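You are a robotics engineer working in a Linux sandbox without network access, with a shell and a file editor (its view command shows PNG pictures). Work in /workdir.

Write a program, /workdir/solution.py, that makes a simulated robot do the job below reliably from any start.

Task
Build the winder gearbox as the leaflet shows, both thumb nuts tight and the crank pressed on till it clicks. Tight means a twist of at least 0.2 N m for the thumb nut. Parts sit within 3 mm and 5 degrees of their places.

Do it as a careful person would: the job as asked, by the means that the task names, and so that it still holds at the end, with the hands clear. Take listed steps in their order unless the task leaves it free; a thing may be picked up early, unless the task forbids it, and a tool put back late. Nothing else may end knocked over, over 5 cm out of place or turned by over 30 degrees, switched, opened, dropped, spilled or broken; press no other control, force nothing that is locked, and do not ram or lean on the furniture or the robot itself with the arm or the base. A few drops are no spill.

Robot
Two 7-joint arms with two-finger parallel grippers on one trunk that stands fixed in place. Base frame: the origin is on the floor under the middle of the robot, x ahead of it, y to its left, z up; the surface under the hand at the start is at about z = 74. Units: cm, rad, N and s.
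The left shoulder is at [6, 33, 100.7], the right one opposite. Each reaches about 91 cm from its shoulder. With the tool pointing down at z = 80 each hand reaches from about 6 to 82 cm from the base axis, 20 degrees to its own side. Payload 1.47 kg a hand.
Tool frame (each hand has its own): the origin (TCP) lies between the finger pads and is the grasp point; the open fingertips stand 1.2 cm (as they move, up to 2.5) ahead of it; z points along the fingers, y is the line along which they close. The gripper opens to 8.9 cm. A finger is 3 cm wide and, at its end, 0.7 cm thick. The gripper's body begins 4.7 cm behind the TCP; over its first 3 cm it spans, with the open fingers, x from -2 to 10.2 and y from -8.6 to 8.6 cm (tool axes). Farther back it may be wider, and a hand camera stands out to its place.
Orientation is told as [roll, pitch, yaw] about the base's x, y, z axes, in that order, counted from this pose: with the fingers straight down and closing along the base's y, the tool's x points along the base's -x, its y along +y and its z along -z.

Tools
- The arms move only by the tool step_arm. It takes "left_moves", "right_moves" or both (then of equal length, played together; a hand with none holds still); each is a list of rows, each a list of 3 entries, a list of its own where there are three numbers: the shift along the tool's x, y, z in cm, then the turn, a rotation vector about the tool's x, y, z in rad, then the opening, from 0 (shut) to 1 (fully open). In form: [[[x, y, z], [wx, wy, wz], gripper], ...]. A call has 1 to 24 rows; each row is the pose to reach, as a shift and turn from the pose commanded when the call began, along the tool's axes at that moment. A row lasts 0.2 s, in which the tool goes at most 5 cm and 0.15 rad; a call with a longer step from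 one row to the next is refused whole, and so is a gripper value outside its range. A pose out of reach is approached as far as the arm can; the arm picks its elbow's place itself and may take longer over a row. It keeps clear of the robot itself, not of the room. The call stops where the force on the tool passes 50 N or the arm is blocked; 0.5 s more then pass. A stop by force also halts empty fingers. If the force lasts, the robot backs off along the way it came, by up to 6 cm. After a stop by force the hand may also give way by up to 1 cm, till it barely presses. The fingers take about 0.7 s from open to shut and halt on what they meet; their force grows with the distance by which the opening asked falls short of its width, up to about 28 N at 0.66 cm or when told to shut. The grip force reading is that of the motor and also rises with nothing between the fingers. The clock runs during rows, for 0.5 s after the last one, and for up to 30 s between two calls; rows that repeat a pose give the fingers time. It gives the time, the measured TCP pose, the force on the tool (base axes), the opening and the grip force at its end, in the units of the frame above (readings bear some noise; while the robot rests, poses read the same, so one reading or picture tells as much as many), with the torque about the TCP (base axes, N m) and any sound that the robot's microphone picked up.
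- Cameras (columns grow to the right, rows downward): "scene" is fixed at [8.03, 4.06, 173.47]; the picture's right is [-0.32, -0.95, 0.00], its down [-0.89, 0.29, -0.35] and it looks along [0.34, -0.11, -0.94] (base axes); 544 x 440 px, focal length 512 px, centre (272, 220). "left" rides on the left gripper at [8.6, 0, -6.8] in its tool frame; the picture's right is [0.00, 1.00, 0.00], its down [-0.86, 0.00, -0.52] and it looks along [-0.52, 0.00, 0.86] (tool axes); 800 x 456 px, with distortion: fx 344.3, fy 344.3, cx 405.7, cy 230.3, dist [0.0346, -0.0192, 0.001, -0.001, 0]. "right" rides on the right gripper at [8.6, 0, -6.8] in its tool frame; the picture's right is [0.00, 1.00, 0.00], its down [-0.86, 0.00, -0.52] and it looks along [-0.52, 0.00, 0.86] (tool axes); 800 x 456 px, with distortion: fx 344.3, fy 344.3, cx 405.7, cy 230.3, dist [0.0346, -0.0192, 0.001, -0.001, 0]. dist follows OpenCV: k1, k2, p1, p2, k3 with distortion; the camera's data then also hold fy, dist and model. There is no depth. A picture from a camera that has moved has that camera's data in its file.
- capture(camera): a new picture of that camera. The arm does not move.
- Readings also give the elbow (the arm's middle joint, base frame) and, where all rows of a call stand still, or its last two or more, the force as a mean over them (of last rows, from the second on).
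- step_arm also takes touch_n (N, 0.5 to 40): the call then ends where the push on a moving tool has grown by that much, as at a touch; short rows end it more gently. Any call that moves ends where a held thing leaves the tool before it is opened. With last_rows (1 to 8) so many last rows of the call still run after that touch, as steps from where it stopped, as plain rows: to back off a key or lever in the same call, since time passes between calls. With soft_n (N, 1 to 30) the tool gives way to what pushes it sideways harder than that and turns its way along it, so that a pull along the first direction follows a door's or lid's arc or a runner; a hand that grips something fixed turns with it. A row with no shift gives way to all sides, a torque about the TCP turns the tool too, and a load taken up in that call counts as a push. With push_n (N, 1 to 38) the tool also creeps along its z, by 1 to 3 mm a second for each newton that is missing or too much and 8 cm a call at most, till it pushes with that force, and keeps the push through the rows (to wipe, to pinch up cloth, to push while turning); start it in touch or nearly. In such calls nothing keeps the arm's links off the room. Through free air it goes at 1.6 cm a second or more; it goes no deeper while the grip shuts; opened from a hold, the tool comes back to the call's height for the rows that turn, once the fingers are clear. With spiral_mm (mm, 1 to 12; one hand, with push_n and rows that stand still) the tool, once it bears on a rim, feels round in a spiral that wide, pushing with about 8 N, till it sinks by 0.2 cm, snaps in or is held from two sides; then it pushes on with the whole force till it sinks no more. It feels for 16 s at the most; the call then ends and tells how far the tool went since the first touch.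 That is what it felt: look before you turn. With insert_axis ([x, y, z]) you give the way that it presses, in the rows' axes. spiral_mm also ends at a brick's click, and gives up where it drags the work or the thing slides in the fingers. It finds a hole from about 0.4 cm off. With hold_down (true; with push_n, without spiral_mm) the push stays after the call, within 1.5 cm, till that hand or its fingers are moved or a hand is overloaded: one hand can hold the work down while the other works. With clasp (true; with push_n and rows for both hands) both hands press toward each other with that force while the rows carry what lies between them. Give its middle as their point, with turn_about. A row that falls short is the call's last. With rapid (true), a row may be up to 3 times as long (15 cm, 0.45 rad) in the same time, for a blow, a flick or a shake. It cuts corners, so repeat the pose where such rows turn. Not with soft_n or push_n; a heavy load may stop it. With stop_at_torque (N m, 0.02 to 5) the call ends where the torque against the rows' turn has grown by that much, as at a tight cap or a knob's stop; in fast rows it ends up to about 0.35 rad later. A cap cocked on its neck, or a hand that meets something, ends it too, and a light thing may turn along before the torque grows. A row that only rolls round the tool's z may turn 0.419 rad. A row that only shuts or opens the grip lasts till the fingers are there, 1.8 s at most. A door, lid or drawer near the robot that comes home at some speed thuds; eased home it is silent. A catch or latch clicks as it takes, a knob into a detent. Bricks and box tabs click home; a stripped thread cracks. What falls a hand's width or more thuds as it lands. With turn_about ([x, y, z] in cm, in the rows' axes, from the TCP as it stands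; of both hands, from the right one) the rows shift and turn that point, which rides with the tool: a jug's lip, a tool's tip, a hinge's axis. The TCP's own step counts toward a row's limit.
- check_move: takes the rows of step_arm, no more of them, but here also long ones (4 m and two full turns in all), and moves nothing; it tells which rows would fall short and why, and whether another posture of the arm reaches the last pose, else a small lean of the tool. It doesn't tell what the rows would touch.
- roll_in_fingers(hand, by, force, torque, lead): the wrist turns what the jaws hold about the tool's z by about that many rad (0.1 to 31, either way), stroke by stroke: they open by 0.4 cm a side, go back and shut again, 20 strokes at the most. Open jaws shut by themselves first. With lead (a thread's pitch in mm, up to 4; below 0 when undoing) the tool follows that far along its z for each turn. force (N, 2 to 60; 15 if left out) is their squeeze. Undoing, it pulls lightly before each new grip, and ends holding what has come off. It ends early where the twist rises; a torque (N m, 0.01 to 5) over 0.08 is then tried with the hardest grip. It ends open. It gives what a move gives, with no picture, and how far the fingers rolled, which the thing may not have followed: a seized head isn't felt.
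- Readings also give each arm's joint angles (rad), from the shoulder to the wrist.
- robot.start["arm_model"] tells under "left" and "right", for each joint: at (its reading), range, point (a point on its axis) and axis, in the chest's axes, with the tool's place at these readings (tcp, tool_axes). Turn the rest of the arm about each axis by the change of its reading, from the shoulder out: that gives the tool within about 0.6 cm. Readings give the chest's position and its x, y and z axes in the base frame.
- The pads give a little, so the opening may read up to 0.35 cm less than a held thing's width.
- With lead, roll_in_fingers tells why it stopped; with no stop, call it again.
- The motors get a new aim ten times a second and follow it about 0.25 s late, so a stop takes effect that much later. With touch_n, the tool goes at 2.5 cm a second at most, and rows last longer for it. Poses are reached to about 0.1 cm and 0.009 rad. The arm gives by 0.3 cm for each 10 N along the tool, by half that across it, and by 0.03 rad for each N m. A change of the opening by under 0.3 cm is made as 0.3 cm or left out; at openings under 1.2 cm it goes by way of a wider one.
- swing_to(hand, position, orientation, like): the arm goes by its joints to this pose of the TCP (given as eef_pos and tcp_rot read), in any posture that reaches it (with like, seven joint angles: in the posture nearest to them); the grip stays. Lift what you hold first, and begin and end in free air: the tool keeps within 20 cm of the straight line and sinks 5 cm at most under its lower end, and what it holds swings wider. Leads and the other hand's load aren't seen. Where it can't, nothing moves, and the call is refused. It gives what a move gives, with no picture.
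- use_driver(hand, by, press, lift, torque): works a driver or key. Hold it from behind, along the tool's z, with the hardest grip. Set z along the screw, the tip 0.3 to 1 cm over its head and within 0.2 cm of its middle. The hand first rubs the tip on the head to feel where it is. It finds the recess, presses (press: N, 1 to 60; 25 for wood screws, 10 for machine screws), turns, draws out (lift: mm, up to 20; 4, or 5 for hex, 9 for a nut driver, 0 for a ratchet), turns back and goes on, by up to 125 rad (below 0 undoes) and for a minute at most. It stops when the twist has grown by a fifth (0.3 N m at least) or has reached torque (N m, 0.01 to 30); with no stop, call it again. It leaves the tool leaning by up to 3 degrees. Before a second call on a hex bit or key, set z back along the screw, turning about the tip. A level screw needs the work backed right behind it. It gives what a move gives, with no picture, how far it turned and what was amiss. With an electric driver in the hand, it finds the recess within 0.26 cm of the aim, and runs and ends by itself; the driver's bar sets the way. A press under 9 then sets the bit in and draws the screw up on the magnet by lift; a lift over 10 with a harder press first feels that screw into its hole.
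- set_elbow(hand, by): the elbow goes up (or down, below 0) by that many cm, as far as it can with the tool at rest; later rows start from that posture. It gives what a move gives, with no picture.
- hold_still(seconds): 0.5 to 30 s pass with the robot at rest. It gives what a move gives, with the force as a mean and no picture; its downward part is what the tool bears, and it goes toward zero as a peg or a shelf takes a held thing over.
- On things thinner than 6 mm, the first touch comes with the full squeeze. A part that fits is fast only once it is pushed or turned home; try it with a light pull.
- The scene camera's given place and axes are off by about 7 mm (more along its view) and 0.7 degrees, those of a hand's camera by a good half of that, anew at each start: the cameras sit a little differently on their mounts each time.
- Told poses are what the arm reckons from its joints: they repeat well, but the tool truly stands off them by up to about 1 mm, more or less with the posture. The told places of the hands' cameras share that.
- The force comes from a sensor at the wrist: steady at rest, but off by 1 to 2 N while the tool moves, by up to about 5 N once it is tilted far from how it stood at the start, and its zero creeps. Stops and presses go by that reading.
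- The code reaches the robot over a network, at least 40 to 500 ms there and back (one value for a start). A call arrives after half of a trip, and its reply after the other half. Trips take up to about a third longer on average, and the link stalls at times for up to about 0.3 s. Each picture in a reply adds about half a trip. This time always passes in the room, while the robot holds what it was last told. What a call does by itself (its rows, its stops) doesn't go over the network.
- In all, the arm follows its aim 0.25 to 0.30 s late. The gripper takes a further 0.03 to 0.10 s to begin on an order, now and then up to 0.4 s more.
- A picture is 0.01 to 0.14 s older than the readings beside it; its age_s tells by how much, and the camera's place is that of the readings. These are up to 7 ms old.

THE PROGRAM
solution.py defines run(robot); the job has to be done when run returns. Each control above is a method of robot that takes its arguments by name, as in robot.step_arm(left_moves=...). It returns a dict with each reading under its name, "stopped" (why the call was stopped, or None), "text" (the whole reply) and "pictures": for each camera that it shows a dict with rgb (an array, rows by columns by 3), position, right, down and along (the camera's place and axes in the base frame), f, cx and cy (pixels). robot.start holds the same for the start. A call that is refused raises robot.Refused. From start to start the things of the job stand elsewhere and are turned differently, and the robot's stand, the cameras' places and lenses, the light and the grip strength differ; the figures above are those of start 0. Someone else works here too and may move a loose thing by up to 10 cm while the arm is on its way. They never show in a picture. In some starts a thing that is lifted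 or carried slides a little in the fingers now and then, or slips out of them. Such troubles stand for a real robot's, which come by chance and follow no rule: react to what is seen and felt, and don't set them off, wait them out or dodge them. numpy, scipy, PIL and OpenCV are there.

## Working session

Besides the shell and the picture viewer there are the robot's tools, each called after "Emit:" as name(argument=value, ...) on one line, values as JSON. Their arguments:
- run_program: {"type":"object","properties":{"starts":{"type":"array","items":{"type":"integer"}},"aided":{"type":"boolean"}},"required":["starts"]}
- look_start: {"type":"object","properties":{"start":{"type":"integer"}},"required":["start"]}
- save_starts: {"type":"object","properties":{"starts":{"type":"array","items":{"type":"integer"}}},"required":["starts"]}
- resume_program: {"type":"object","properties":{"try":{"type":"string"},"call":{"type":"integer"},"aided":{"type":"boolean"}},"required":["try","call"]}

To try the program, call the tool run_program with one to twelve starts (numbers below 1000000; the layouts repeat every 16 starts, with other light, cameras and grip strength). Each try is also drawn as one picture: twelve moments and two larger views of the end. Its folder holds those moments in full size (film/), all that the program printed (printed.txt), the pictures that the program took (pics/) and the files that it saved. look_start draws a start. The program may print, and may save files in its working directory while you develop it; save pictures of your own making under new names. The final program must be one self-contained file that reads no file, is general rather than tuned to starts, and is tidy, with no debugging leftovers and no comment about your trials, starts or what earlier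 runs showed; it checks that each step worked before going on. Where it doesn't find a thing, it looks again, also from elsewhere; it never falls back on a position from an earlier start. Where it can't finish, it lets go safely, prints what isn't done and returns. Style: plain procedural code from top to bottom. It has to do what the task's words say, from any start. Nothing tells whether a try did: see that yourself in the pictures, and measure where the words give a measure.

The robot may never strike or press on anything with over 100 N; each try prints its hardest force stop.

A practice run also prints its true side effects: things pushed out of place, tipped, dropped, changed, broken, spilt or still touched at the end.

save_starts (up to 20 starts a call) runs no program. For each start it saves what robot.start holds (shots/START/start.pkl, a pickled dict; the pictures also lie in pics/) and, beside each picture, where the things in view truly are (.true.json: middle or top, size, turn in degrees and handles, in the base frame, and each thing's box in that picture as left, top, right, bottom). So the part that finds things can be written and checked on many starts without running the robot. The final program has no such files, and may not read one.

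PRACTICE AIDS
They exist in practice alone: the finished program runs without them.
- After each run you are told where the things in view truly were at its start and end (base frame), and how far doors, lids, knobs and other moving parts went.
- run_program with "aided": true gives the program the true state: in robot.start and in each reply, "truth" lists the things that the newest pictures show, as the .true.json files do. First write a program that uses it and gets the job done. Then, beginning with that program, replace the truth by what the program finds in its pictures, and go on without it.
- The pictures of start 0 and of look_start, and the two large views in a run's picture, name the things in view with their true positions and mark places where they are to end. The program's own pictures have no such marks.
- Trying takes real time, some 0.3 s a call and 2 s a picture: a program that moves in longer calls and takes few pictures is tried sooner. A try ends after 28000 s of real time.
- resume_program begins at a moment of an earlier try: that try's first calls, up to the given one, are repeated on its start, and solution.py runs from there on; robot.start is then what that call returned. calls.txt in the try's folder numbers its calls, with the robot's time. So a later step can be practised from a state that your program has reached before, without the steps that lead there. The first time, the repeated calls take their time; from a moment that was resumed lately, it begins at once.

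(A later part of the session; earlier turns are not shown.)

```bash
cd /workdir; cat src/60_fetching.py
```

```text
# ---------------------------------------------------------------------------------------------
# Taking a part, and getting it upright into a hand that can fit it
# ---------------------------------------------------------------------------------------------

# From above: the part's width between the fingers, and the fingertips' height over its underside.
TOP_GRIPS = {"bearing": (2.6, 0.24), "thumb nut": (2.7, 0.3), "spacer": (1.6, 2.0), "spool pinion": (1.4, 3.2),
             "double gear": (0.97, 4.7), "crank gear": (0.97, 4.9), "plate": (4.4, 0.15), "crank": (2.0, 0.5)}
# A part that lies: the point between the fingers, its width there, and whether they close along its axis.
# But for the discs, the first grip of each leaves room for the other hand to take it from above.
SIDE_GRIPS = {"spacer": [((0, 0, 0.2), 1.6, False), ((0, 0, 2.0), 1.6, False), ((0, 0, 3.8), 1.6, False),
                         ((0, 0, 2.0), 4.0, True)],
              "spool pinion": [((0, 0, 1.1), 2.7, False), ((0, 0, 3.9), 1.4, False)],
              "double gear": [((0, 0, 1.7), 5.15, False)], "crank gear": [((0, 0, 2.95), 5.15, False)],
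              "crank": [((4.2, 0, 3.9), 1.46, False), ((0, 0, 0.99), 1.98, True), ((4.2, 0, 2.92), 3.36, True),
                        ((0, 0, -0.4), 2.0, False)],
              "bearing": [((0, 0, 0.4), 2.6, False)], "thumb nut": [((0, 0, 0.6), 2.7, False)], "plate": []}
PLAY, RELEASE, HOVER, MEETING_BACK, CARRY_Z, ABOVE_ALL = 1.3, 0.8, 11.0, 10.0, TABLE_Z + 8.5, 10.4
# What follows a grip and what that detour costs, and the cost of a grip that was tried in vain.
SEQUELS, TRIED = {"fit": 0, "hand over": 0, "put down": 12}, 14


def top_grip(kind, spin, pitch=0.0):
    """The tool's pose in the part's frame: turned by spin about its axis, and pitched about the closing line."""
    width, tips = TOP_GRIPS[kind]
    aside = np.clip(2.6 * pitch, -0.9, 0.9) if kind in DISCS else 0.5 * (kind == "crank")
    dip = (1.5 - abs(aside)) * np.sin(abs(pitch))
    height = tips + 0.5 * dip if kind in GEARS else max(tips, 0.15 + dip)
    return frame(height * UP, tool_axes(spin) @ turn([0, pitch, 0])) @ frame((aside, 0, -fingertip(width)))


def make_grip(tool_pose, width, point, sequel, lays=(np.eye(3),), sideways=False, spare=0.55):
    """A way to hold a part: the tool's pose, the part's width and its point between the fingers, what may follow
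    at best, how the part may be turned when it is set down, and how far above the point the pads still find hold."""
    return {"tool": tool_pose, "width": width, "point": point, "sequel": sequel, "lays": lays, "sideways": sideways,
            "spare": spare, "play": PLAY}


def top_grips(kind, T):
    """Grips along a part's axis. Only a plain one, and on the crank only one turn of it, serves to fit the part."""
    width, tips = TOP_GRIPS[kind]
    spins = (0, np.pi) if kind in ("plate", "crank") else np.arange(24) * np.pi / 12
    spots = (0, 3.5, -3.5, 7, -7) if kind == "plate" else (0,)
    return [make_grip(T @ frame((x, 0, 0)) @ top_grip(kind, spin, pitch), width, (x, 0, tips),
                      "put down" if x or pitch or (spin and kind == "crank") else "fit")
            for x, spin, pitch in itertools.product(spots, spins, (0, 0.15, -0.15, 0.3, -0.3, 0.45, -0.45, 0.6, -0.6, 0.8, -0.8))]


def side_grips(kind, T):
    """Grips on a part that lies. A disc that stands on edge is to be set down aslant, so that it falls flat."""
    floor, grips = max(apply(T, body_of(kind))[:, 2].min(), TABLE_Z), []
    lays = [turn(0.7 * unit(cross(T[:3, 2], UP))) @ T[:3, :3]] if kind in DISCS else [settled(kind, T)[:3, :3], T[:3, :3]]
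    slants = [(0, 0)] + [(way * p, way * a) for p, a in ((0.25, 0), (0.5, 0), (0.5, 0.9), (0.75, 0.9)) for way in (1, -1)]
    for number, (point, width, endwise) in enumerate(SIDE_GRIPS[kind]):
        middle, spare = apply(T, point), 0.5 * endwise
        for (pitch, aside), half_turns in itertools.product(slants, (0, 1)):
            axes = tool_axes(heading(T[:3, 2]) + np.pi * (half_turns + endwise / 2)) @ turn([0, pitch, 0])
            depth = (middle[2] - floor - 0.2 - (1.5 - abs(aside)) * abs(np.sin(pitch))) / np.cos(pitch)
            sequel = "put down" if number or aside or kind in DISCS or axes[:, 2] @ T[:3, 2] < -0.1 else "hand over"
            grips += [make_grip(frame(middle, axes) @ frame((aside, 0, d - fingertip(width))),
                                width, point, sequel, lays, True, spare)
                      for d in (min(depth, 1.1), 0.36 - spare) if depth > 0.35 - spare]
    return grips


def tipping_grips(kind, T):
    """Grips on a disc that lies upside down, from which it can be stood on edge."""
    width = TOP_GRIPS[kind][0]
    tools = [backed(frame(T[:3, 3], tool_axes(k * np.pi / 12) @ turn([0, -0.45, 0])), fingertip(width) - 0.45) for k in range(24)]
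    return [make_grip(pose, width, (0, 0, 0), "put down", [turn(1.45 * pose[:3, 1]) @ T[:3, :3]], spare=0) for pose in tools]


def tight_grips(T, grips):
    """Variants for a part that lies close to other things: off its middle, shallower, and with less play."""
    variants = []
    for grip, aside, higher in itertools.product(grips, (0, 0.5, -0.5, 0.95, -0.95), (0, 0.2)):
        pose = shifted(grip["tool"], aside * level(heading(grip["tool"][:3, 0])) + higher * UP)
        x, _, z = apply(inverse(pose), apply(T, grip["point"]) + grip["spare"] * UP)
        if abs(x) < 1.2 and fingertip(grip["width"]) - z > 0.28:
            variants.append(dict(grip, tool=pose, play=0.6, sequel="put down"))
    return variants


def reachable(room, hand, goals, widths, margin, back=HOVER):
    """Which goals the hand can go to along its fingers, and for those the posture at the beginning of that way."""
    good = np.ones(len(goals), bool)
    for width, by in [(w, 0) for w in widths] + [(widths[-1], back * k / 3) for k in (1, 2, 3)]:
        good[good] = tools_clear(room, goals[good] @ frame((0, 0, -by)), gripper_points(width), margin, 0.05)
    postures = np.zeros((len(goals), 7))
    if good.any():
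        low, found = pick_postures(room, hand, goals[good])
        good[good], low = found, low[found]
    if good.any():
        postures[good], reached = follow(hand, low, goals[good] @ frame((0, 0, -back)))
        good[good] = reached & (arm_clearance(room, hand, postures[good]) > 1.0)
    return good, postures


def fitting_poses(hand, kind, place):
    """The tool's poses with a part, held from above, in its place (base frame), and postures above them."""
    spins = {"crank": [0.0], "thumb nut": np.arange(12) * np.pi / 6}.get(kind, [0.0, np.pi])
    goals = np.array([state["base by"][hand] @ frame(place) @ top_grip(kind, spin) for spin in spins])
    room = {0: np.maximum(state["tall"], state["clutter"])}
    good, postures = reachable(room, hand, goals, [OPEN / 2], 0.5, ABOVE_ALL - place[2])
    if kind == "thumb nut":
        good = np.all([np.roll(good, k) for k in range(6)], 0) & (SIDE[hand] * postures[:, 6] > -0.35)
    return goals[good], postures[good]


def grip_options(part, fitters, ignored=()):
    """The grips that are in reach and clear of all but the ignored parts, each with its hand and posture, the best first.
    Grips like those already tried in vain come late."""
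    kind, T, options = part["kind"], part["pose"], {}
    grips = (top_grips if T[2, 2] > 0.45 else tipping_grips if kind in DISCS and T[2, 2] < -0.9 else side_grips)(kind, T)
    grips = [grip for grip in grips if grip["tool"][2, 2] < -0.55]
    for doubt, (clutter, margin, tight) in enumerate([(True, 1.25, False), (True, 0.5, False), (False, 0.5, False),
                                                      (False, 0.25, False), (True, 0.25, True), (False, 0.25, True)]):
        if any(option["detour"] < (TRIED if tight else 1) for option in options.values()):
            break
        room, choices = room_without(part, *ignored, clutter=clutter), tight_grips(T, grips) if tight else grips
        for hand, width in itertools.product(HANDS, {choice["width"] for choice in choices}):
            numbers = np.array([k for k, choice in enumerate(choices) if choice["width"] == width])
            good, postures = reachable(room, hand, np.array([choices[k]["tool"] for k in numbers]),
                                       [width, width + choices[0]["play"]], margin)
            for k, posture in zip(numbers[good], postures[good]):
                goal, sequel, point = choices[k]["tool"], choices[k]["sequel"], apply(T, choices[k]["point"])
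                if (OTHER[hand] if sequel == "hand over" else hand) not in fitters:
                    sequel = "put down"
                detour = SEQUELS[sequel] + sum(TRIED + 2 * (other == hand) for other, place, closing in part["tried"]
                                               if np.linalg.norm(place - point) < 1 and abs(closing @ goal[:3, 1]) > 0.9)
                tips = goal[:3, 3] + fingertip(width) * goal[:3, 2]
                cost = (detour + 2.0 * doubt + 5 * np.arccos(min(1, -goal[2, 2])) + 0.5 * abs(abs(posture[6]) - 1.5)
                        + 3 * (tips - point)[2] * (choices[k]["sideways"] or tight) + abs((tips - point) @ goal[:3, 0]) * tight
                        + 0.25 * np.abs(posture - joints(hand)).max() + 0.04 * np.linalg.norm(goal[:3, 3] - shoulder(hand)))
                options.setdefault((hand, k, tight),
                                   dict(choices[k], hand=hand, posture=posture, sequel=sequel, cost=cost, detour=detour))
    return sorted(options.values(), key=lambda option: option["cost"])


def carried_along(kind, grip, old, new):
    """The tool's pose for a grip that was planned on a part at pose old, with the part at pose new."""
    if grip["sideways"]:
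        change = turn(UP * wrap(heading(new[:3, 2]) - heading(old[:3, 2])))
    elif kind in ("plate", "crank"):
        change = new[:3, :3] @ old[:3, :3].T
    else:
        change = turn_between(old[:3, 2], new[:3, 2])
    was, is_now = apply(old, grip["point"]), apply(new, grip["point"])
    return shifted(turned(grip["tool"], change, was), is_now - was)


def check_place(part, views):
    """Makes sure that a loose part is where it was, and measures its pose anew."""
    kind = part["kind"]
    T, share = refine(views, kind, part["pose"], 0.4)
    found = share > 0.5 and refine(views[-1:], kind, T, 0.05)[1] > 0.45
    if not found:
        deny(part)
    review(views[-1])
    if not found:
        raise Trouble(f"the {kind} is not where it was")
    part["pose"] = T


def grasp(hand, part, T, grip, sure):
    """Shuts the fingers on a part at pose T and notes how it sits in them."""
    kind, width = part["kind"], grip["width"]
    set_fingers(hand, 0)
    found = opening(hand)
    if not -0.45 < found - width < 0.25:
        set_fingers(hand, min(OPEN, max(found, width) + grip["play"]))
        raise Trouble(f"the fingers met {found:.1f} cm where the {kind} has {width:.1f}")
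    pose = inverse(mean_pose([state["aim"][hand], tool(hand)])) @ T
    point, endwise = apply(pose, grip["point"]), abs(pose[1, 2]) > 0.7
    pose = turned(pose, turn_between(pose[:3, 2], unit(pose[:3, 2] * ([0, 1, 0] if endwise else [1, 0, 1]))), point)
    if kind == "plate":
        pose = turned(pose, turn_between(pose[:3, 0], unit(pose[:3, 0] * [1, 0, 1])), point)
    state["held"][hand] = dict(grip, part=part, pose=shifted(pose, [0, -point[1], 0]), width=found, sure=sure, tries=0)
    part.update(pose=None, tried=[], retries=0)


def lift_clear(hand):
    """Raises what the hand holds above all that may stand on the table."""
    lowest = apply(state["aim"][hand], load_of(hand))[:, 2].min()
    if lowest < CARRY_Z:
        rise(hand, CARRY_Z - lowest)


def lower(hand, z, pace=0.12, force=4):
    """Goes straight down to a height of the TCP, or till it touches. Returns how far it is still above."""
    glide(hand, shifted(state["aim"][hand], UP * (z - state["aim"][hand][2, 3])), pace, touch_n=force)
    return tool(hand)[2, 3] - z


def skim_table(hand, gap):
    """Feels for the table, and leaves the fingertips no more than a gap above it."""
    z = state["aim"][hand][2, 3]
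    lower(hand, z - 0.7, 0.07, 2.5)
    rise(hand, min(z, tool(hand)[2, 3] + gap) - state["aim"][hand][2, 3])


def close_in(hand, goal, kind):
    """Goes the last bit of the way to a grip, and eases off a touch at its very end."""
    if glide(hand, goal, 0.22, touch_n=3.5):
        if np.linalg.norm((tool(hand) - goal)[:3, 3]) > 0.35:
            raise Trouble(f"the fingers met something at the {kind}")
        glide(hand, backed(state["aim"][hand], 0.12))


def let_go(hand, T, by=PLAY):
    held = state["held"].pop(hand)
    held["part"]["pose"] = T
    set_fingers(hand, min(OPEN, opening(hand) + by))
    return held["part"]


def pick_up(part, grip):
    kind, planned, hand = part["kind"], part["pose"], grip["hand"]
    part["tried"].append((hand, apply(planned, grip["point"]), grip["tool"][:3, 1]))
    park(OTHER[hand])
    set_fingers(hand, grip["width"] + grip["play"])
    travel(hand, backed(grip["tool"], HOVER), grip["posture"])
    views = [look(hand)]
    check_place(part, views)
    near = min(fingertip(grip["width"]) - apply(inverse(grip["tool"]) @ planned, body_of(kind))[:, 2].min() + 1.5, HOVER - 2)
    if glide(hand, backed(carried_along(kind, grip, planned, part["pose"]), near)):
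        raise Trouble(f"the hand was stopped above the {kind}")
    views.append(look(hand))
    check_place(part, views)
    T = part["pose"]
    goal = carried_along(kind, grip, planned, T)
    glide(hand, backed(goal, near - 1.0))
    close_in(hand, goal, kind)
    if kind == "bearing" and T[2, 2] > 0.99 and T[2, 3] < TABLE_Z + 0.1:
        skim_table(hand, 0.3 if grip["sequel"] == "fit" else 0.15)
    grasp(hand, part, T, grip, rests_flat(kind, T) and not grip["sideways"])
    if kind in ("thumb nut", "crank") and on_base(T[:3, 3]) and glide(hand, shifted(state["aim"][hand], UP), 0.08, touch_n=6):
        let_go(hand, T)
        raise Trouble(f"the {kind} sits fast")
    lift_clear(hand)


def fit_in_view(view, kind, T, doubt, reaches, pivot, blockers=()):
    """Fits a part with the doubts along the tool's axes."""
    return fit_part([view], kind, T, doubt, reaches, view["tool"][:3, :3], pivot, blockers)


def see_held(hand, view):
    """Measures how the part sits in the fingers: as it was taken, unless the picture clearly shows otherwise.
    Tells whether the picture shows it well enough."""
    held = state["held"][hand]
    kind, guess = held["part"]["kind"], view["tool"] @ held["pose"]
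    pivot = apply(guess, held["point"])
    spin = 0.1 if kind in TEETH or kind == "crank" else 0.002
    twists = (spin, 0.03) if held["sideways"] else (0.002, spin)
    T, share = fit_in_view(view, kind, guess, (0.2, 0.1, 0.003, twists[0], 0.001, twists[1]), (5, 3, 2), pivot)
    loose = (0.5, 0.1, 0.5, twists[0], 0.15, twists[1])
    slid, fits = fit_in_view(view, kind, guess, loose, (14, 9, 5, 3, 2), pivot)
    rolls = (0, 0.3, -0.3, 0.6, -0.6) if kind == "crank" else (0,)
    for down, pitch, rolled in itertools.product((0, 0.4, 0.9), (0, 0.15, -0.15, 0.35, -0.35), rolls):
        if max(share, fits) < 0.7:
            start = shifted(turned(guess, turn(view["tool"][:3, 1] * pitch) @ turn(guess[:3, 2] * rolled), pivot), -down * UP)
            slid, fits = max((slid, fits), fit_in_view(view, kind, start, loose, (7, 4, 2, 2), pivot), key=lambda fit: fit[1])
    moved = np.linalg.norm(apply(slid @ inverse(T), pivot) - pivot) > 0.3 or angle_between(slid[:3, 2], T[:3, 2]) > 0.06
    if fits > share + (-0.03 if fits > 0.7 and (moved or not held["sure"]) else 0.12):
        T, share = slid, fits
    if share < 0.4:
        held["sure"] = False
    else:
        held["pose"] = inverse(view["tool"]) @ T
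    return share >= 0.4


def goal_for(hand, target, nominal):
    """The tool's pose that puts the held part at the target, with the tool turned much as in nominal."""
    held = state["held"][hand]
    axes = turn_between(nominal[:3, :3] @ held["pose"][:3, 2], target[:3, 2]) @ nominal[:3, :3]
    if held["part"]["kind"] in ("plate", "crank"):
        off = np.arcsin(cross(axes @ held["pose"][:3, 0], target[:3, 0]) @ target[:3, 2])
        axes = turn(target[:3, 2] * off * np.sign(axes @ held["pose"][:3, 0] @ target[:3, 0])) @ axes
    return frame(target[:3, 3] - axes @ held["pose"][:3, 3], axes)


def free_spots(radius):
    """Places on the bare table with so much room around them, the handiest for both arms first."""
    free = (state["bare"] & (room_without()[0] == 0)).astype(np.uint8)
    room = cv2.distanceTransform(free, cv2.DIST_L2, 5)[::12, ::12] * MAP_CELL
    spots = np.stack([MAP_X, MAP_Y, np.full(MAP_SIZE, TABLE_Z)], -1)[::12, ::12][room > radius]
    cost = np.linalg.norm(spots - [42, 0, TABLE_Z], axis=1) - 3 * np.minimum(room[room > radius] - radius, 3)
    return spots[np.argsort(cost)]


def places_to_put(hand, fitters):
    """Free places for the held part, as (the detour that taking it from there would mean, its pose, the tool's pose
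    and the posture before it)."""
    held, room, offers = state["held"][hand], room_without(), []
    for axes in held["lays"]:
        body = body_of(held["part"]["kind"]) @ axes.T
        middle = np.append((body.min(0) + body.max(0))[:2] / 2, body[:, 2].min())
        fingers = apply(frame(-middle, axes) @ inverse(held["pose"]), gripper_points(held["width"]))
        middle[2] += min(0.0, fingers[:, 2].min() - 0.12)
        rests = np.array([frame(axes=turn(UP * spin)) @ frame(-middle, axes) for spin in np.arange(12) * np.pi / 6])
        for spot in free_spots(min(np.linalg.norm((body - middle)[:, :2], axis=1).max() + 2.0, 6.0))[:60]:
            targets = frame(spot) @ rests
            goals = targets @ inverse(held["pose"])
            good, postures = reachable(room, hand, goals, [held["width"] + PLAY], 0.5)
            good &= tools_clear(room, goals, load_of(hand), 1.0, -0.1)
            if good.any():
                k = np.argmin(np.abs(postures - joints(hand)).max(1) + 99 * ~good)
                options = grip_options(dict(held["part"], pose=settled(held["part"]["kind"], targets[k])), fitters)
                offers.append((options[0]["detour"] if options else 99, targets[k], goals[k], postures[k]))
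                if offers[-1][0] == 0 or not fitters or len(offers) == 12:
                    return offers
    return offers


def put_down(hand, fitters):
    """Sets the held part on a free place from which it can be taken better."""
    park(OTHER[hand])
    held, offers = state["held"][hand], places_to_put(hand, fitters)
    part, kind = held["part"], held["part"]["kind"]
    if not offers:
        raise Trouble(f"there is no free place for the {kind}")
    _, target, goal, posture = min(offers, key=lambda offer: offer[0])
    travel(hand, backed(goal, HOVER), posture)
    glide(hand, shifted(goal, 3 * UP))
    see_held(hand, look(hand))
    goal = goal_for(hand, target, goal)
    glide(hand, shifted(goal, 2 * UP))
    lower(hand, goal[2, 3] + 0.5, 0.3, 3)
    lower(hand, goal[2, 3] - 0.8, 0.07, 2)
    resting = settled(kind, target)
    let_go(hand, resting)
    if angle_between(resting[:3, 2], target[:3, 2]) > 0.3:
        lose(part, target[:3, 3])
    glide(hand, backed(state["aim"][hand], 2.5), 0.6)
    glide(hand, backed(state["aim"][hand], HOVER - 2.5))


def against_table(tools, points):
    """At which tool poses the hand's camera sees these points with the bare table behind them."""
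    eyes = tools[:, :3] @ CAMERA
    return state["bare"][cells(eyes + (points - eyes) * (TABLE_Z - eyes[:, 2:]) / np.minimum((points - eyes)[:, 2:], -1e-3))]


def meetings(giver):
    """Ways in which the other hand can take the held part along its axis, as (the giver's pose and posture,
    the taker's pose and its posture before it), the best first."""
    held, taker = state["held"][giver], OTHER[giver]
    kind = held["part"]["kind"]
    width, room, found = TOP_GRIPS[kind][0], room_without(), []
    grips = []
    for spin in [0.0] if kind == "crank" else heading(held["pose"][1, :2]) + np.pi / 2 + np.arange(4) * np.pi / 2:
        for grip in [backed(top_grip(kind, spin), by) for by in (0, 0.2, 0.4, 0.6)]:
            if min(gap_to_gripper(apply(held["pose"] @ backed(grip, by), gripper_points(width + wide)), held["width"] + more)
                   for by in (0, 1.5) for wide, more in ((PLAY, 0), (0, RELEASE))) > 0.15:
                grips.append(grip)
                break
    along = -held["pose"][:3, 2]
    middle, across = unit(UP + along), unit(along - UP)
    inner = np.array([middle, across, cross(middle, across)])
    poses = []
    for way, tip in [(w, t) for w in (0, 0.5, -0.5) for t in (0, 0.3, -0.3)]:
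        side = level(SIDE[giver] * np.pi / 2 + way)
        outer = turn(tip * cross(UP, side)) @ np.array([-UP, side, cross(-UP, side)]).T
        poses += [frame((x, y, z), outer @ inner) for x in (34, 42, 50) for y in (-10, 0, 10) for z in (85, 89, 94)]
    poses = np.array(poses)
    poses = poses[tools_clear(room, poses, np.vstack([gripper_points(held["width"] + PLAY), load_of(giver)]), 1.5, 2.0)]
    postures, good = pick_postures(room, giver, poses)
    if good.any():
        retreats, reached = follow(giver, postures[good], poses[good] @ frame((0, 0, -MEETING_BACK)))
        good[good] = reached & (arm_clearance(room, giver, retreats) > 1.0)
    poses, postures = poses[good], postures[good]
    for grip in grips:
        goals = poses @ held["pose"] @ grip
        good, before = reachable(room, taker, goals, [width + PLAY], 1.5, MEETING_BACK)
        good &= arm_clearance(room, taker, before, postures) > 0.5
        middles = (poses @ held["pose"])[:, :3] @ np.append(inner_points(kind).mean(0), 1)
        plain = np.sum([against_table(tools, middles) for tools in (poses, goals @ frame((0, 0, -4)))], 0)
        for k in np.flatnonzero(good):
            cost = (0.25 * poses[k, 2, 3] + np.abs(postures[k, 4:]).sum() / 3 + np.abs(before[k, 4:]).sum() / 3
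                    + 3 * (heights_at(room, poses[k, :3, 3], 3.0) > 0) - 2 * plain[k])
            found.append((cost, poses[k], postures[k], goals[k], before[k]))
    return [meeting[1:] for meeting in sorted(found, key=lambda meeting: meeting[0])]


def hand_over(giver, fitters):
    """Gives a part that is held sideways to the other hand, which takes it along its axis."""
    held, taker = state["held"][giver], OTHER[giver]
    part, kind = held["part"], held["part"]["kind"]
    width, tips = TOP_GRIPS[kind]
    see_held(giver, look(giver))
    options = meetings(giver)
    for pose, posture, goal, before in options[(held["tries"] - 1) * len(options) // 3:][:8]:
        if plan_route(room_without(), taker, state["parked"][taker], before, gripper_points(width + PLAY), posture):
            break
    else:
        raise Trouble(f"the hands cannot meet over the {kind}")
    grip = make_grip(goal, width, tips * UP, "fit" if taker in fitters else "put down")
    planned = pose @ held["pose"]
    park(taker)
    set_fingers(taker, width + PLAY)
    travel(giver, pose, posture)
    see_held(giver, look(giver))
    T = pose @ held["pose"]
    goal = carried_along(kind, grip, planned, T)
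    travel(taker, backed(goal, MEETING_BACK), before)
    glide(taker, backed(goal, height_of(kind) - tips + 1.5))
    fingers = [(pose, box_corners(gripper_boxes(held["width"])[:11]))]
    T, share = fit_in_view(look(taker), kind, T, (0.3, 0.3, 0.1, 0.02, 0.02, 0.1 if kind in TEETH else 0.03),
                           (8, 4, 2, 2), apply(T, grip["point"]), fingers)
    if share < 0.4:
        raise Trouble(f"the {taker} camera does not find the {kind} in the other hand")
    goal = carried_along(kind, grip, planned, T)
    glide(taker, backed(goal, height_of(kind) - tips + 0.6))
    close_in(taker, goal, kind)
    grasp(taker, part, T, grip, False)
    let_go(giver, None, RELEASE)
    glide(giver, backed(state["aim"][giver], MEETING_BACK), 1.0)
    park(giver)


def hindrances(part):
    """Offers to set aside the loose parts that keep the fingers from a part, each with its distance from it."""
    middle = middle_of(part["kind"], part["pose"])
    gaps = [(np.linalg.norm(apply(other["pose"], body_of(kind)) - middle, axis=1).min(), other)
            for kind in COUNTS for other in loose_parts(kind) if other is not part]
    gaps = [(gap, other) for gap, other in gaps if gap < 8]
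    if not gaps or not grip_options(part, HANDS, [other for _, other in gaps]):
        return []
    return [(gap, other, dict(grip, sequel="put down")) for gap, other in gaps for grip in grip_options(other, HANDS)[:1]]


def take_one(kind, fitters):
    """Picks up a loose part of this kind: one that has strayed onto the base, else the handiest. If none is to be had,
    it picks up a part that is in the way."""
    offers = []
    for part in sorted(loose_parts(kind), key=lambda p: np.linalg.norm(p["pose"][:3, 3] - state["base"][:3, 3])):
        offers += [(grip["detour"] - 30 * on_base(middle_of(kind, part["pose"])), part, grip)
                   for grip in grip_options(part, fitters)[:1]]
        if offers and offers[-1][0] <= 0:
            break
    offers = offers or [offer for part in loose_parts(kind) for offer in hindrances(part)]
    if not offers:
        for part in loose_parts(kind):
            deny(part)
        raise Trouble(f"no {kind} is to be had")
    pick_up(*min(offers, key=lambda offer: offer[0])[1:])


def fetch(kind, fitters):
    """Gets a part of this kind upright into one of the hands that can fit it, and returns that hand."""
    for _ in range(5):
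        if not state["held"]:
            search(kind)
            take_one(kind, fitters)
        (hand, held), = state["held"].items()
        held["tries"] += 1
        if held["sequel"] == "fit" and held["tries"] <= 3:
            return hand
        if held["sequel"] == "hand over" and held["tries"] <= 2:
            hand_over(hand, fitters)
        else:
            put_down(hand, fitters)
    raise Trouble(f"the {kind} could not be got upright into a hand")
```

```bash
cd /workdir; cat src/45_room.py src/50_moves.py src/55_survey.py
```

```text
# ---------------------------------------------------------------------------------------------
# The room as a map of heights, and what of the robot would touch it
# ---------------------------------------------------------------------------------------------

MAP_CORNER, MAP_CELL, MAP_SIZE = np.array([5.0, -75.0]), 0.25, (440, 560)
MAP_X, MAP_Y = np.meshgrid(*[MAP_CORNER[k] + MAP_CELL * np.arange(MAP_SIZE[k]) for k in (0, 1)], indexing="ij")


def cells(points):
    index = np.round((points[..., :2] - MAP_CORNER) / MAP_CELL).astype(int)
    return np.clip(index[..., 0], 0, MAP_SIZE[0] - 1), np.clip(index[..., 1], 0, MAP_SIZE[1] - 1)


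def footprint(points):
    hull = cv2.convexHull(np.round((points[:, :2] - MAP_CORNER) / MAP_CELL * 16)[:, ::-1].astype(np.int32))
    return cv2.fillConvexPoly(np.zeros(MAP_SIZE, np.uint8), hull, 1, cv2.LINE_8, 4)


def widened(image, by):
    size = 2 * int(round(by / MAP_CELL)) + 1
    return cv2.dilate(image, cv2.getStructuringElement(cv2.MORPH_ELLIPSE if by < 2.5 else cv2.MORPH_RECT, (size, size)))


def room_without(*left_out, clutter=True):
    """The heights of all that stands on the table, but for the parts given."""
    heights = np.maximum(state["tall"], state["clutter"] * clutter).astype(np.float32)
    shapes = [(part["pose"], BULK[part["kind"]]) for part in state["parts"]
              if part["pose"] is not None and not any(part is p for p in left_out)]
    if "base" in state:
        shapes.append((state["base"], [SOLE, BLOCK] + STUDS))
    for T, pieces in shapes:
        for piece in pieces:
            points = apply(T, piece)
            heights = np.maximum(heights, footprint(points) * np.float32(points[:, 2].max()))
    return {0: heights}


def heights_at(room, points, margin):
    if margin not in room:
        room[margin] = widened(room[0], margin)
    return room[margin][cells(points)]


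def gripper_points(width):
    """Points on the gripper's skin in the tool frame."""
    points = []
    for number, (low, high) in enumerate(gripper_boxes(width)):
        counts = np.ceil((high - low) / (0.75 if number in (0, 5) else 1.7)).astype(int) + 1
        grid = np.stack(np.meshgrid(*[np.linspace(*span) for span in zip(low, high, counts)]), -1).reshape(-1, 3)
        points.append(grid[(np.isclose(grid, low) | np.isclose(grid, high)).any(1)])
    return np.vstack(points)


def tools_clear(room, tools, points, margin, gap=0.12):
    """Which tool poses keep these points of the tool frame off the table, the wall and all things."""
    placed = points @ tools[:, :3, :3].transpose(0, 2, 1) + tools[:, None, :3, 3]
    floor = np.maximum(heights_at(room, placed, margin) + margin - 0.2, TABLE_Z + gap)
    return ((placed[..., 2] > floor) & (placed[..., 1] > state["wall"] + 1.0 + margin)).all(1)


def arm_balls(hand, postures):
    """Balls that hold the arm from its elbow to its flange and, the last three, the gripper; and their radii."""
    axes, points, tools = forward(hand, postures)
    elbow, wrist, flange = points[:, 3], points[:, 5], points[:, 6]
    out, forearm = SIDE[hand] * axes[:, 3], -SIDE[hand] * axes[:, 4]
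    balls = [elbow, elbow + 9 * out, wrist - 26 * forearm + 6 * out, wrist - 18 * forearm, wrist - 9 * forearm,
             wrist, wrist + 6.5 * SIDE[hand] * axes[:, 5], flange - 7 * tools[:, :3, 2], flange]
    balls += [tools[:, :3] @ point for point in ([0, 0, -9, 1], [8.8, 0, -8.3, 1], [0, 0, -1.5, 1])]
    return np.stack(balls, 1), np.array([6.5, 5.5, 5.5, 5.5, 5.5, 5.0, 4.8, 5.0, 4.5, 6.5, 3.0, 5.0])


def arm_clearance(room, hand, postures, other=None):
    """How far each posture keeps the arm from the room and from the other arm, parked or in the posture given."""
    balls, radii = arm_balls(hand, postures)
    others = arm_balls(OTHER[hand], state["parked"][OTHER[hand]] if other is None else other)[0]
    apart = (np.linalg.norm(balls[:, :, None] - others[:, None], axis=3) - radii).min(2)
    free = np.minimum(balls[..., 2] - np.maximum(heights_at(room, balls, 5.0), TABLE_Z), balls[..., 1] - state["wall"])
    return np.minimum((apart - radii).min(1), (free - radii)[:, :-3].min(1))


def gap_to_wall(hand, postures):
    balls, radii = arm_balls(hand, postures)
    return (balls[..., 1] - radii)[:, :-3].min(1) - state["wall"]


def gap_to_gripper(points, width):
    """The least distance of points of the tool frame from the gripper."""
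    low, high = gripper_boxes(width).transpose(1, 0, 2)
    points = np.reshape(points, (-1, 1, 3))
    return np.linalg.norm(np.maximum(np.maximum(low - points, points - high), 0), axis=2).min()
# ---------------------------------------------------------------------------------------------
# Moving
# ---------------------------------------------------------------------------------------------

OPEN = 8.9
SWIVELS = {"left": (0.0, 0.2, -0.2, 0.4, -0.4), "right": (-0.1, -0.25, -0.4, -0.55, 0.1, 0.3)}
PARKED = {"left": frame((33, 40, 104), tool_axes(-np.pi / 2)), "right": frame((33, -33, 104), tool_axes(np.pi / 2))}


class Trouble(Exception):
    """A step did not work; another attempt may."""


class Refusal(Trouble):
    """The robot would not make a move."""


def call(control, hand, aim, /, **arguments):
    """Runs a control that moves one hand and keeps track of its commanded pose, which is known more
    finely than its joints read. Returns why the call stopped, if it did."""
    try:
        state["now"] = getattr(state["robot"], control)(**arguments)
    except state["robot"].Refused as refusal:
        raise Refusal(f"{control} was refused: {refusal}")
    stopped, before = state["now"]["stopped"], state["aim"][hand]
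    state["heard"] += "".join(line for line in state["now"]["text"].splitlines() if line.startswith("heard"))
    if stopped and "touch_n" in arguments:
        way = aim[:3, 3] - before[:3, 3]
        share = (tool(hand)[:3, 3] - before[:3, 3]) @ way / max(way @ way, 1e-6)
        aim = frame(before[:3, 3] + share * way, before[:3, :3] @ turn(share * rotvec_of(before[:3, :3].T @ aim[:3, :3])))
    elif "push_n" in arguments:
        aim = backed(aim, (aim[:3, 3] - tool(hand)[:3, 3]) @ aim[:3, 2])
    known = not stopped or "touch_n" in arguments
    state["aim"][hand] = aim if known and np.linalg.norm(aim[:3, 3] - tool(hand)[:3, 3]) < 0.8 else tool(hand)
    for holder in [h for h in state["held"] if opening(h) < 0.5]:
        part = state["held"].pop(holder)["part"]
        lose(part, tool(holder)[:3, 3])
        raise Trouble(f"the {part['kind']} has slipped out of the fingers")
    if stopped and "blocked" in stopped:
        raise Trouble(f"the {hand} arm was blocked")
    return stopped


def reading(hand, name):
    return np.array(state["now"][f"{hand}_{name}"], float)


def tool(hand):
    return frame(reading(hand, "eef_pos"), Rotation.from_euler("xyz", reading(hand, "tcp_rot")).as_matrix() @ FINGERS_DOWN)


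def joints(hand):
    return reading(hand, "joint angles")


def opening(hand):
    return float(reading(hand, "grip_width"))


def backed(T, by):
    return shifted(T, -by * T[:3, 2])


def raise_elbow(hand, by):
    call("set_elbow", hand, state["aim"][hand], hand=hand, by=float(by))


def nears_wall(hand, goal):
    now, then = gap_to_wall(hand, [joints(hand), follow(hand, joints(hand), goal)[0][0]])
    return then < min(0.3, now - 0.2)


def play(hand, poses, **guards):
    """One row for each pose. Returns why it stopped, if it did."""
    if nears_wall(hand, poses[-1]):
        raise_elbow(hand, 6)
        if nears_wall(hand, poses[-1]):
            raise Refusal(f"the {hand} arm would touch the wall")
    grip = float(np.clip((state["asked"][hand] + 0.05) / 8.95, 0, 1)) if state["asked"][hand] else 0.0
    steps = [inverse(state["aim"][hand]) @ T for T in poses]
    rows = [[T[:3, 3].tolist(), rotvec_of(T[:3, :3]).tolist(), grip] for T in steps]
    return call("step_arm", hand, poses[-1], **{hand + "_moves": rows}, **guards)


def rest(hand, rows=1, **guards):
    return play(hand, [state["aim"][hand]] * rows, **guards)


def set_fingers(hand, width):
    state["asked"][hand] = width
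    rest(hand)


def glide(hand, goal, pace=3.0, **guards):
    """Goes straight to a pose, by about pace cm a row. Returns why it stopped, if it did."""
    start = state["aim"][hand]
    way = inverse(start) @ goal
    shift, twist = way[:3, 3], rotvec_of(way[:3, :3])
    count = int(np.clip(np.ceil(max(np.linalg.norm(shift) / pace, np.linalg.norm(twist) / 0.1)), 1, 24))
    stopped = play(hand, [start @ frame(shift * k / count, turn(twist * k / count)) for k in range(1, count + 1)], **guards)
    if not stopped and np.linalg.norm((tool(hand) - goal)[:3, 3]) > 0.8:
        raise Trouble(f"the {hand} hand fell short of its goal")
    return stopped


def rise(hand, by):
    glide(hand, shifted(state["aim"][hand], UP * by), 2.0)


def pick_postures(room, hand, goals):
    """For each goal a posture that keeps the arm clear, and which goals have one."""
    goals = np.reshape(goals, (-1, 4, 4))
    postures, best = np.zeros((len(goals), 7)), np.full(len(goals), 0.8)
    wanted = np.linalg.norm(goals[:, :3, 3] - 17 * goals[:, :3, 2] - shoulder(hand), axis=1) < 78
    for swivel in SWIVELS[hand]:
        todo = np.flatnonzero(wanted & (best < 4.5))
        if len(todo):
            others, reached = postures_for(hand, goals[todo], swivel)
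            clearance = arm_clearance(room, hand, others)
            better = reached & (clearance > best[todo] + 0.5)
            postures[todo[better]], best[todo[better]] = others[better], clearance[better]
    return postures, best > 1.0


def way_clear(room, hand, start, end, points, other, clearance):
    postures = np.linspace(start, end, 30)
    tools = forward(hand, postures)[2]
    away = np.linalg.norm(tools[:, None, :3, 3] - tools[[0, -1], :3, 3], axis=2).min(1)
    return (arm_clearance(room, hand, postures, other).min() > clearance
            and tools_clear(room, tools[away > 0.7], points, 0.25).all()
            and tools_clear(room, tools[away > 4], points, 1.5, 1.5).all())


def plan_route(room, hand, start, end, points, other):
    """The postures to swing through, with the other arm in the posture given: the end alone, or one or two
    higher ones before it; none if there is no clear way."""
    clearance = min(1.0, arm_clearance(room, hand, [start, end], other).min() - 0.05)
    if way_clear(room, hand, start, end, points, other, clearance):
        return [end]
    seeds = np.repeat(np.linspace(start, end, 3), 3, 0)
    axes, _, tools = forward(hand, seeds)
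    goals = [shifted(T, by * (UP + 0.4 * unit(([40, 10 * SIDE[hand], 0] - T[:3, 3]) * [1, 1, 0])))
             for T, by in zip(tools, (4, 10, 18) * 3)]
    stops = [start, end] + [np.array([0.45, 0.15, 0, 1.55, 0, 1.45, q[6]]) for q in (start, end)]
    for swivels in (axes[:, 3, 2], axes[:, 3, 2] + 0.3 * SIDE[hand]):
        postures, reached = solve(hand, goals, seeds, swivels)
        stops += list(postures[reached])
    between = range(2, len(stops))
    routes = [(0, a, 1) for a in between] + [(0, a, b, 1) for a in between for b in between if a != b]
    legs = {}
    for route in sorted(routes, key=lambda r: (np.linalg.norm(np.diff([stops[k] for k in r], axis=0), axis=1) + 0.7).sum()):
        for a, b in zip(route, route[1:]):
            if (a, b) not in legs:
                legs[a, b] = way_clear(room, hand, stops[a], stops[b], points, other, clearance)
            if not legs[a, b]:
                break
        else:
            return [stops[k] for k in route[1:]]
    return []


def swing(hand, goal, posture, halvings=3):
    """Goes by the joints to a pose; by halves where the way is long or is refused."""
    start = joints(hand)
    if np.abs(posture - start).max() < 2.8:
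        angles = Rotation.from_matrix(goal[:3, :3] @ FINGERS_DOWN).as_euler("xyz")
        try:
            stopped = call("swing_to", hand, goal, hand=hand, position=goal[:3, 3].tolist(), orientation=angles.tolist(),
                           like=posture.tolist())
        except Refusal:
            if halvings == 0:
                raise
        else:
            if stopped:
                raise Trouble(f"the {hand} hand was stopped on its way")
            return
    middle = (start + posture) / 2
    swing(hand, forward(hand, middle)[2][0], middle, max(halvings - 1, 0))
    swing(hand, goal, posture, max(halvings - 1, 0))


def load_of(hand):
    """Points of what the hand holds, in the tool frame."""
    held = state["held"].get(hand)
    return apply(held["pose"], body_of(held["part"]["kind"])[::3]) if held else np.zeros((0, 3))


def travel(hand, goal, posture=None):
    """Swings the hand to a pose by a way that is clear."""
    room = room_without()
    if posture is None:
        postures, found = pick_postures(room, hand, goal)
        if not found[0]:
            raise Trouble(f"the {hand} hand cannot reach its goal")
        posture = postures[0]
    points = np.vstack([gripper_points(opening(hand)), load_of(hand)])
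    route = plan_route(room, hand, joints(hand), posture, points, joints(OTHER[hand]))
    if not route:
        raise Trouble(f"the {hand} hand has no clear way")
    for posture, T in zip(route, list(forward(hand, route)[2][:-1]) + [goal]):
        swing(hand, T, posture)


def park(hand):
    if np.linalg.norm(tool(hand)[:3, 3] - PARKED[hand][:3, 3]) > 3:
        travel(hand, PARKED[hand], state["parked"][hand])


def look(hand):
    """A picture by the hand's camera, whose told place also gives the tool's pose more finely than its reading."""
    picture = state["robot"].capture(camera=hand)["pictures"][hand]
    view = make_view(picture, state["correction"][hand], state["balance"][hand], tool(hand), opening(hand))
    state["mounts"][hand].append(inverse(tool(hand)) @ view["told"])
    view["tool"] = view["told"] @ inverse(mean_pose(state["mounts"][hand]))
    return view
# ---------------------------------------------------------------------------------------------
# Looking over the table
# ---------------------------------------------------------------------------------------------

COUNTS = {"plate": 1, "double gear": 1, "crank gear": 1, "crank": 1, "spool pinion": 1,
          "bearing": 6, "thumb nut": 2, "spacer": 2}
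LEAST_SCORES = {"bearing": 0.48, "thumb nut": 0.62, "spacer": 0.65}
LOOKOUTS = {"right": [(48, -33, np.pi / 2), (33, -12, -0.1), (35, -15, -np.pi / 2), (58, -15, -np.pi / 2)],
            "left": [(42, 42, -np.pi / 2), (62, 30, -np.pi / 2), (33, 12, 0.1), (42, 8, np.pi / 2)]}
CLOSER_LOOKS = [(66, -33), (40, -38), (33, -15), (60, -10), (82, -35), (35, 15), (55, 12), (45, 35), (68, 25), (82, 18)]


def tour(hand):
    """Pictures of the table from high up."""
    views = []
    park(OTHER[hand])
    for x, y, yaw in LOOKOUTS[hand]:
        travel(hand, frame((x, y, 104), tool_axes(yaw)))
        views.append(look(hand))
    return views


def look_around(hand, point, count, distance=13.0, spread=0.0):
    """Pictures of a point from poses that are as unlike one another as the arm can manage."""
    outward = cross(unit((point - shoulder(hand)) * [1, 1, 0]), UP)
    leans = [0 * UP] + [turn(UP * way) @ outward * size for size in (0.35, 0.65) for way in (0, 1.2, -1.2)]
    goals = np.array([frame(point, tool_axes(yaw, lean)) @ frame((0, aside, -distance - 8 * np.linalg.norm(lean)))
                      for lean in leans for yaw in np.pi / 2 + np.arange(8) * np.pi / 4 for aside in (-spread, spread)])
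    room = room_without()
    goals = goals[tools_clear(room, goals, gripper_points(opening(hand)), 2.0, 10.0)]
    postures, found = pick_postures(room, hand, goals)
    goals, postures, chosen, views = goals[found], postures[found], [0], []
    if len(goals) == 0:
        return views
    while len(chosen) < min(count, len(goals)):
        likeness = np.einsum("nij,mij->nm", goals[:, :3, :3], goals[chosen, :3, :3]).max(1)
        likeness += 0.02 * (-1) ** len(chosen) * np.einsum("ni,ni->n", goals[:, :3, 1], goals[:, :3, 3] - point)
        chosen.append(np.argmin(likeness + 4 * goals[:, 2, 2] * (len(chosen) == 1)))
    park(OTHER[hand])
    for k in sorted(chosen, key=lambda k: postures[k, 6] * np.sign(-joints(hand)[6])):
        travel(hand, goals[k], postures[k])
        views.append(look(hand))
    return views


def map_room(views):
    """Where the table is bare and where the wall runs. Large things at the back are leaflets that lean back."""
    ground = np.stack([MAP_X, MAP_Y, np.full(MAP_SIZE, TABLE_Z)], -1)
    bare = np.zeros(MAP_SIZE, np.uint8)
    for view in views:
        pixels = project(view, ground)
        bare |= (in_picture(view, pixels) & ((ground - view["pose"][:3, 3]) @ view["pose"][:3, 2] > 1)
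                 & (sample(widened(hidden_mask(view), 2.0), pixels) == 0)
                 & (sample(cv2.blur(colour_map(view, "green"), (3, 3)), pixels) > 0.6))
    _, labels, stats, _ = cv2.connectedComponentsWithStats(cv2.morphologyEx(bare, cv2.MORPH_OPEN, np.ones((5, 5))))
    bare = labels == 1 + np.argmax(stats[1:, cv2.CC_STAT_AREA])
    edge = np.percentile(MAP_Y[0, bare[bare.sum(1) > 80].argmax(1)], 30)
    front = np.percentile(MAP_X[bare[:, bare.sum(0) > 40].argmax(0), 0], 30)
    table = (MAP_Y > edge) & (MAP_X > front)
    covered = (table & ~bare & (MAP_X > front + 33)).astype(np.uint8)
    sheets, wide = [cv2.morphologyEx(covered, cv2.MORPH_OPEN, np.ones((size, size))) for size in (57, 13)]
    for _ in range(20):
        sheets = cv2.dilate(sheets, np.ones((3, 3))) & wide
    behind = np.cumsum(np.maximum.accumulate(sheets, 0), 0) * MAP_CELL
    tall = np.where(behind > 0, TABLE_Z + np.minimum(1.0 + 1.6 * behind, 28), 0).astype(np.float32)
    state.update(wall=edge - 1.5, bare=bare, table=table, tall=tall)


def on_base(places):
    return (np.abs(apply(inverse(state["base"]), places))[..., :2] < [11.3, 4.8]).all(-1)


def may_be_at(kind, guesses):
    """Those of the poses in which a loose part not yet known may be."""
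    middles = guesses[:, :3] @ np.append(inner_points(kind).mean(0), 1)
    free = state["table"][cells(middles)] & (state["tall"][cells(middles)] == 0) & (np.abs(middles[:, :2]) < [96, 64]).all(1)
    for part in state["parts"]:
        if part["pose"] is not None and part["kind"] != "plate":
            least = 0.7 if part["placed"] and part["kind"] != kind else 1.5
            free &= np.linalg.norm(middles - middle_of(part["kind"], part["pose"]), axis=1) > least
    return guesses[free]


def lost_parts():
    held = [h["part"] for h in state["held"].values()]
    return [p for p in state["parts"] if p["pose"] is None and not any(p is h for h in held)]


def loose_parts(kind):
    return [p for p in state["parts"] if p["kind"] == kind and p["pose"] is not None and not p["placed"]]


def candidates(views, kind, count, strays):
    """Where the views show a part of this kind on the table and, with strays, on or against other things."""
    known = [(p["pose"], BULK[p["kind"]]) for p in state["parts"] if p["placed"]] + [(state["base"], [SOLE, BLOCK] + STUDS)]
    masked = [dict(view, maps=dict(view["maps"], fingers=hidden_mask(view, known))) for view in views]
    guesses = may_be_at(kind, table_guesses(masked, kind))
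    found = best_fits(masked, kind, guesses[~on_base(guesses[:, :3, 3])], count + 6)
    if strays:
        found += [(score - 0.06, T) for score, T in best_fits(views, kind, may_be_at(kind, stray_guesses(views, kind)), 4)]
    if strays and kind == "spacer":
        guesses = may_be_at(kind, spacer_guesses(views, state["base"]))
        found += [(score - 0.13, T) for score, T in best_fits(views, kind, guesses, 3)]
    denials = [place for denied, place in state["denied"] if denied == kind]
    found = [(score - 0.08 * sum(np.linalg.norm(middle_of(kind, T) - place) < 1.5 for place in denials), T) for score, T in found]
    return sorted(found, key=lambda fit: -fit[0])


def list_parts(views, strays=False):
    """Gives a pose to each lost part that the views show."""
    for kind in COUNTS:
        missing = [p for p in lost_parts() if p["kind"] == kind]
        if missing and views:
            for score, T in candidates(views, kind, len(missing), strays):
                if missing and score > LEAST_SCORES.get(kind, 0.55) and len(may_be_at(kind, T[None])):
                    missing.pop(0)["pose"] = T


def map_clutter():
    """All else that covers the table is taken to be low things, which the fingers should avoid."""
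    other = (state["table"] & ~state["bare"]).astype(np.uint8)
    shapes = [apply(p["pose"], body_of(p["kind"])) for p in state["parts"] if p["pose"] is not None]
    for points in shapes + [apply(state["base"], SOLE)]:
        other[widened(footprint(points), 1.0) > 0] = 0
    state["clutter"] = cv2.morphologyEx(other, cv2.MORPH_OPEN, np.ones((5, 5))) * np.float32(TABLE_Z + 2.1)


def look_closer(wanting):
    for x, y in CLOSER_LOOKS:
        if wanting():
            list_parts(look_around("left" if y > 0 else "right", np.array([x, y, TABLE_Z]), 3, 20.0), strays=True)


def survey():
    views = {hand: tour(hand) for hand in ("right", "left")}
    for hand in HANDS:
        gains = colour_balance(views[hand])
        state["balance"][hand] *= gains
        for view in views[hand]:
            view["rgb"] *= np.float32(gains)
    map_room(views["left"] + views["right"])
    bases = [T for T in map(spot_base, views["left"] + views["right"]) if T is not None]
    for hand, x, y in [("left", 48, 5), ("right", 48, -15), ("right", 66, -15), ("right", 35, -15), ("left", 62, 15)]:
        if not bases:
            bases = [T for T in map(spot_base, look_around(hand, np.array([x, y, TABLE_Z]), 2, 22)) if T is not None]
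    if not bases:
        raise Trouble("the base is not to be seen")
    state["base"] = bases[0]
    for hand in HANDS:
        for distance in (14, 17, 21):
            views[hand] += look_around(hand, apply(state["base"], [0, DOT_SIDE / 2, BLOCK_TOP]), 4, distance, 6.0)
            found = calibrate(views[hand])
            if found:
                break
        else:
            raise Trouble(f"the {hand} camera does not find the base")
        state["correction"][hand], state["base by"][hand] = found
        for view in views[hand]:
            view.update(pose=view["told"] @ state["correction"][hand], maps={})
    state["base"] = state["base by"]["right"]
    map_room(views["left"] + views["right"])
    list_parts(views["left"] + views["right"])
    list_parts(views["left"] + views["right"], strays=True)
    look_closer(lost_parts)
    map_clutter()


def lose(part, place):
    part.update({"pose": None, "last seen": place, "searches": 0})


def deny(part):
    """Gives up a part's supposed pose, and trusts a later sighting of it in the same place less."""
    place = middle_of(part["kind"], part["pose"])
    state["denied"].append((part["kind"], place))
    lose(part, place)


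def review(view):
    """Forgets the places of loose parts that this view shows to be bare table."""
    for part in state["parts"]:
        if part["pose"] is not None and not part["placed"]:
            points = apply(part["pose"], inner_points(part["kind"]))
            pixels, depth = project(view, points), (points - view["pose"][:3, 3]) @ view["pose"][:3, 2]
            if depth.min() > 3 and (in_picture(view, pixels) * sample(colour_map(view, "green"), pixels[None])[0]).mean() > 0.6:
                lose(part, points.mean(0))


def search(kind):
    """Looks for lost parts where they were last seen and, if none of this kind is at hand, all over the table."""
    for part in lost_parts():
        if "last seen" in part and (part["searches"] == 0 or part["kind"] == kind):
            point, views = np.append(part["last seen"][:2], TABLE_Z), []
            hands = sorted(HANDS, key=lambda h: np.linalg.norm(point - shoulder(h)))
            part["searches"] += 1
            for hand, distance in zip(hands + hands[:1], np.roll([19.0, 23.0, 13.0], part["searches"] - 1)):
                if part["pose"] is None:
                    views += look_around(hand, point, 3, distance)
                    list_parts(views, strays=True)
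    if not loose_parts(kind):
        views = tour("right") + tour("left")
        for view in views:
            review(view)
        list_parts(views, strays=True)
        look_closer(lambda: not loose_parts(kind))


def begin(robot):
    nothing = np.zeros(MAP_SIZE, np.float32)
    state.update({"robot": robot, "now": robot.start, "tall": nothing, "clutter": nothing, "base by": {}, "held": {}, "heard": "",
                  "parts": [{"kind": kind, "pose": None, "placed": False, "tried": [], "retries": 0}
                            for kind in COUNTS for _ in range(COUNTS[kind])],
                  "denied": [], "asked": dict.fromkeys(HANDS, OPEN), "balance": dict.fromkeys(HANDS, 1.0),
                  "correction": dict.fromkeys(HANDS, np.eye(4)), "mounts": {hand: [] for hand in HANDS}})
    load_arms(robot.start)
    state["aim"] = {hand: tool(hand) for hand in HANDS}
    state["parked"] = {hand: postures_for(hand, PARKED[hand], SWIVELS[hand][0])[0][0] for hand in HANDS}
    balls, radii = arm_balls("right", joints("right"))
    state["wall"] = min(-50.0, (balls[0, :, 1] - radii).min() - 0.5, tool("right")[1, 3] - 12)
```

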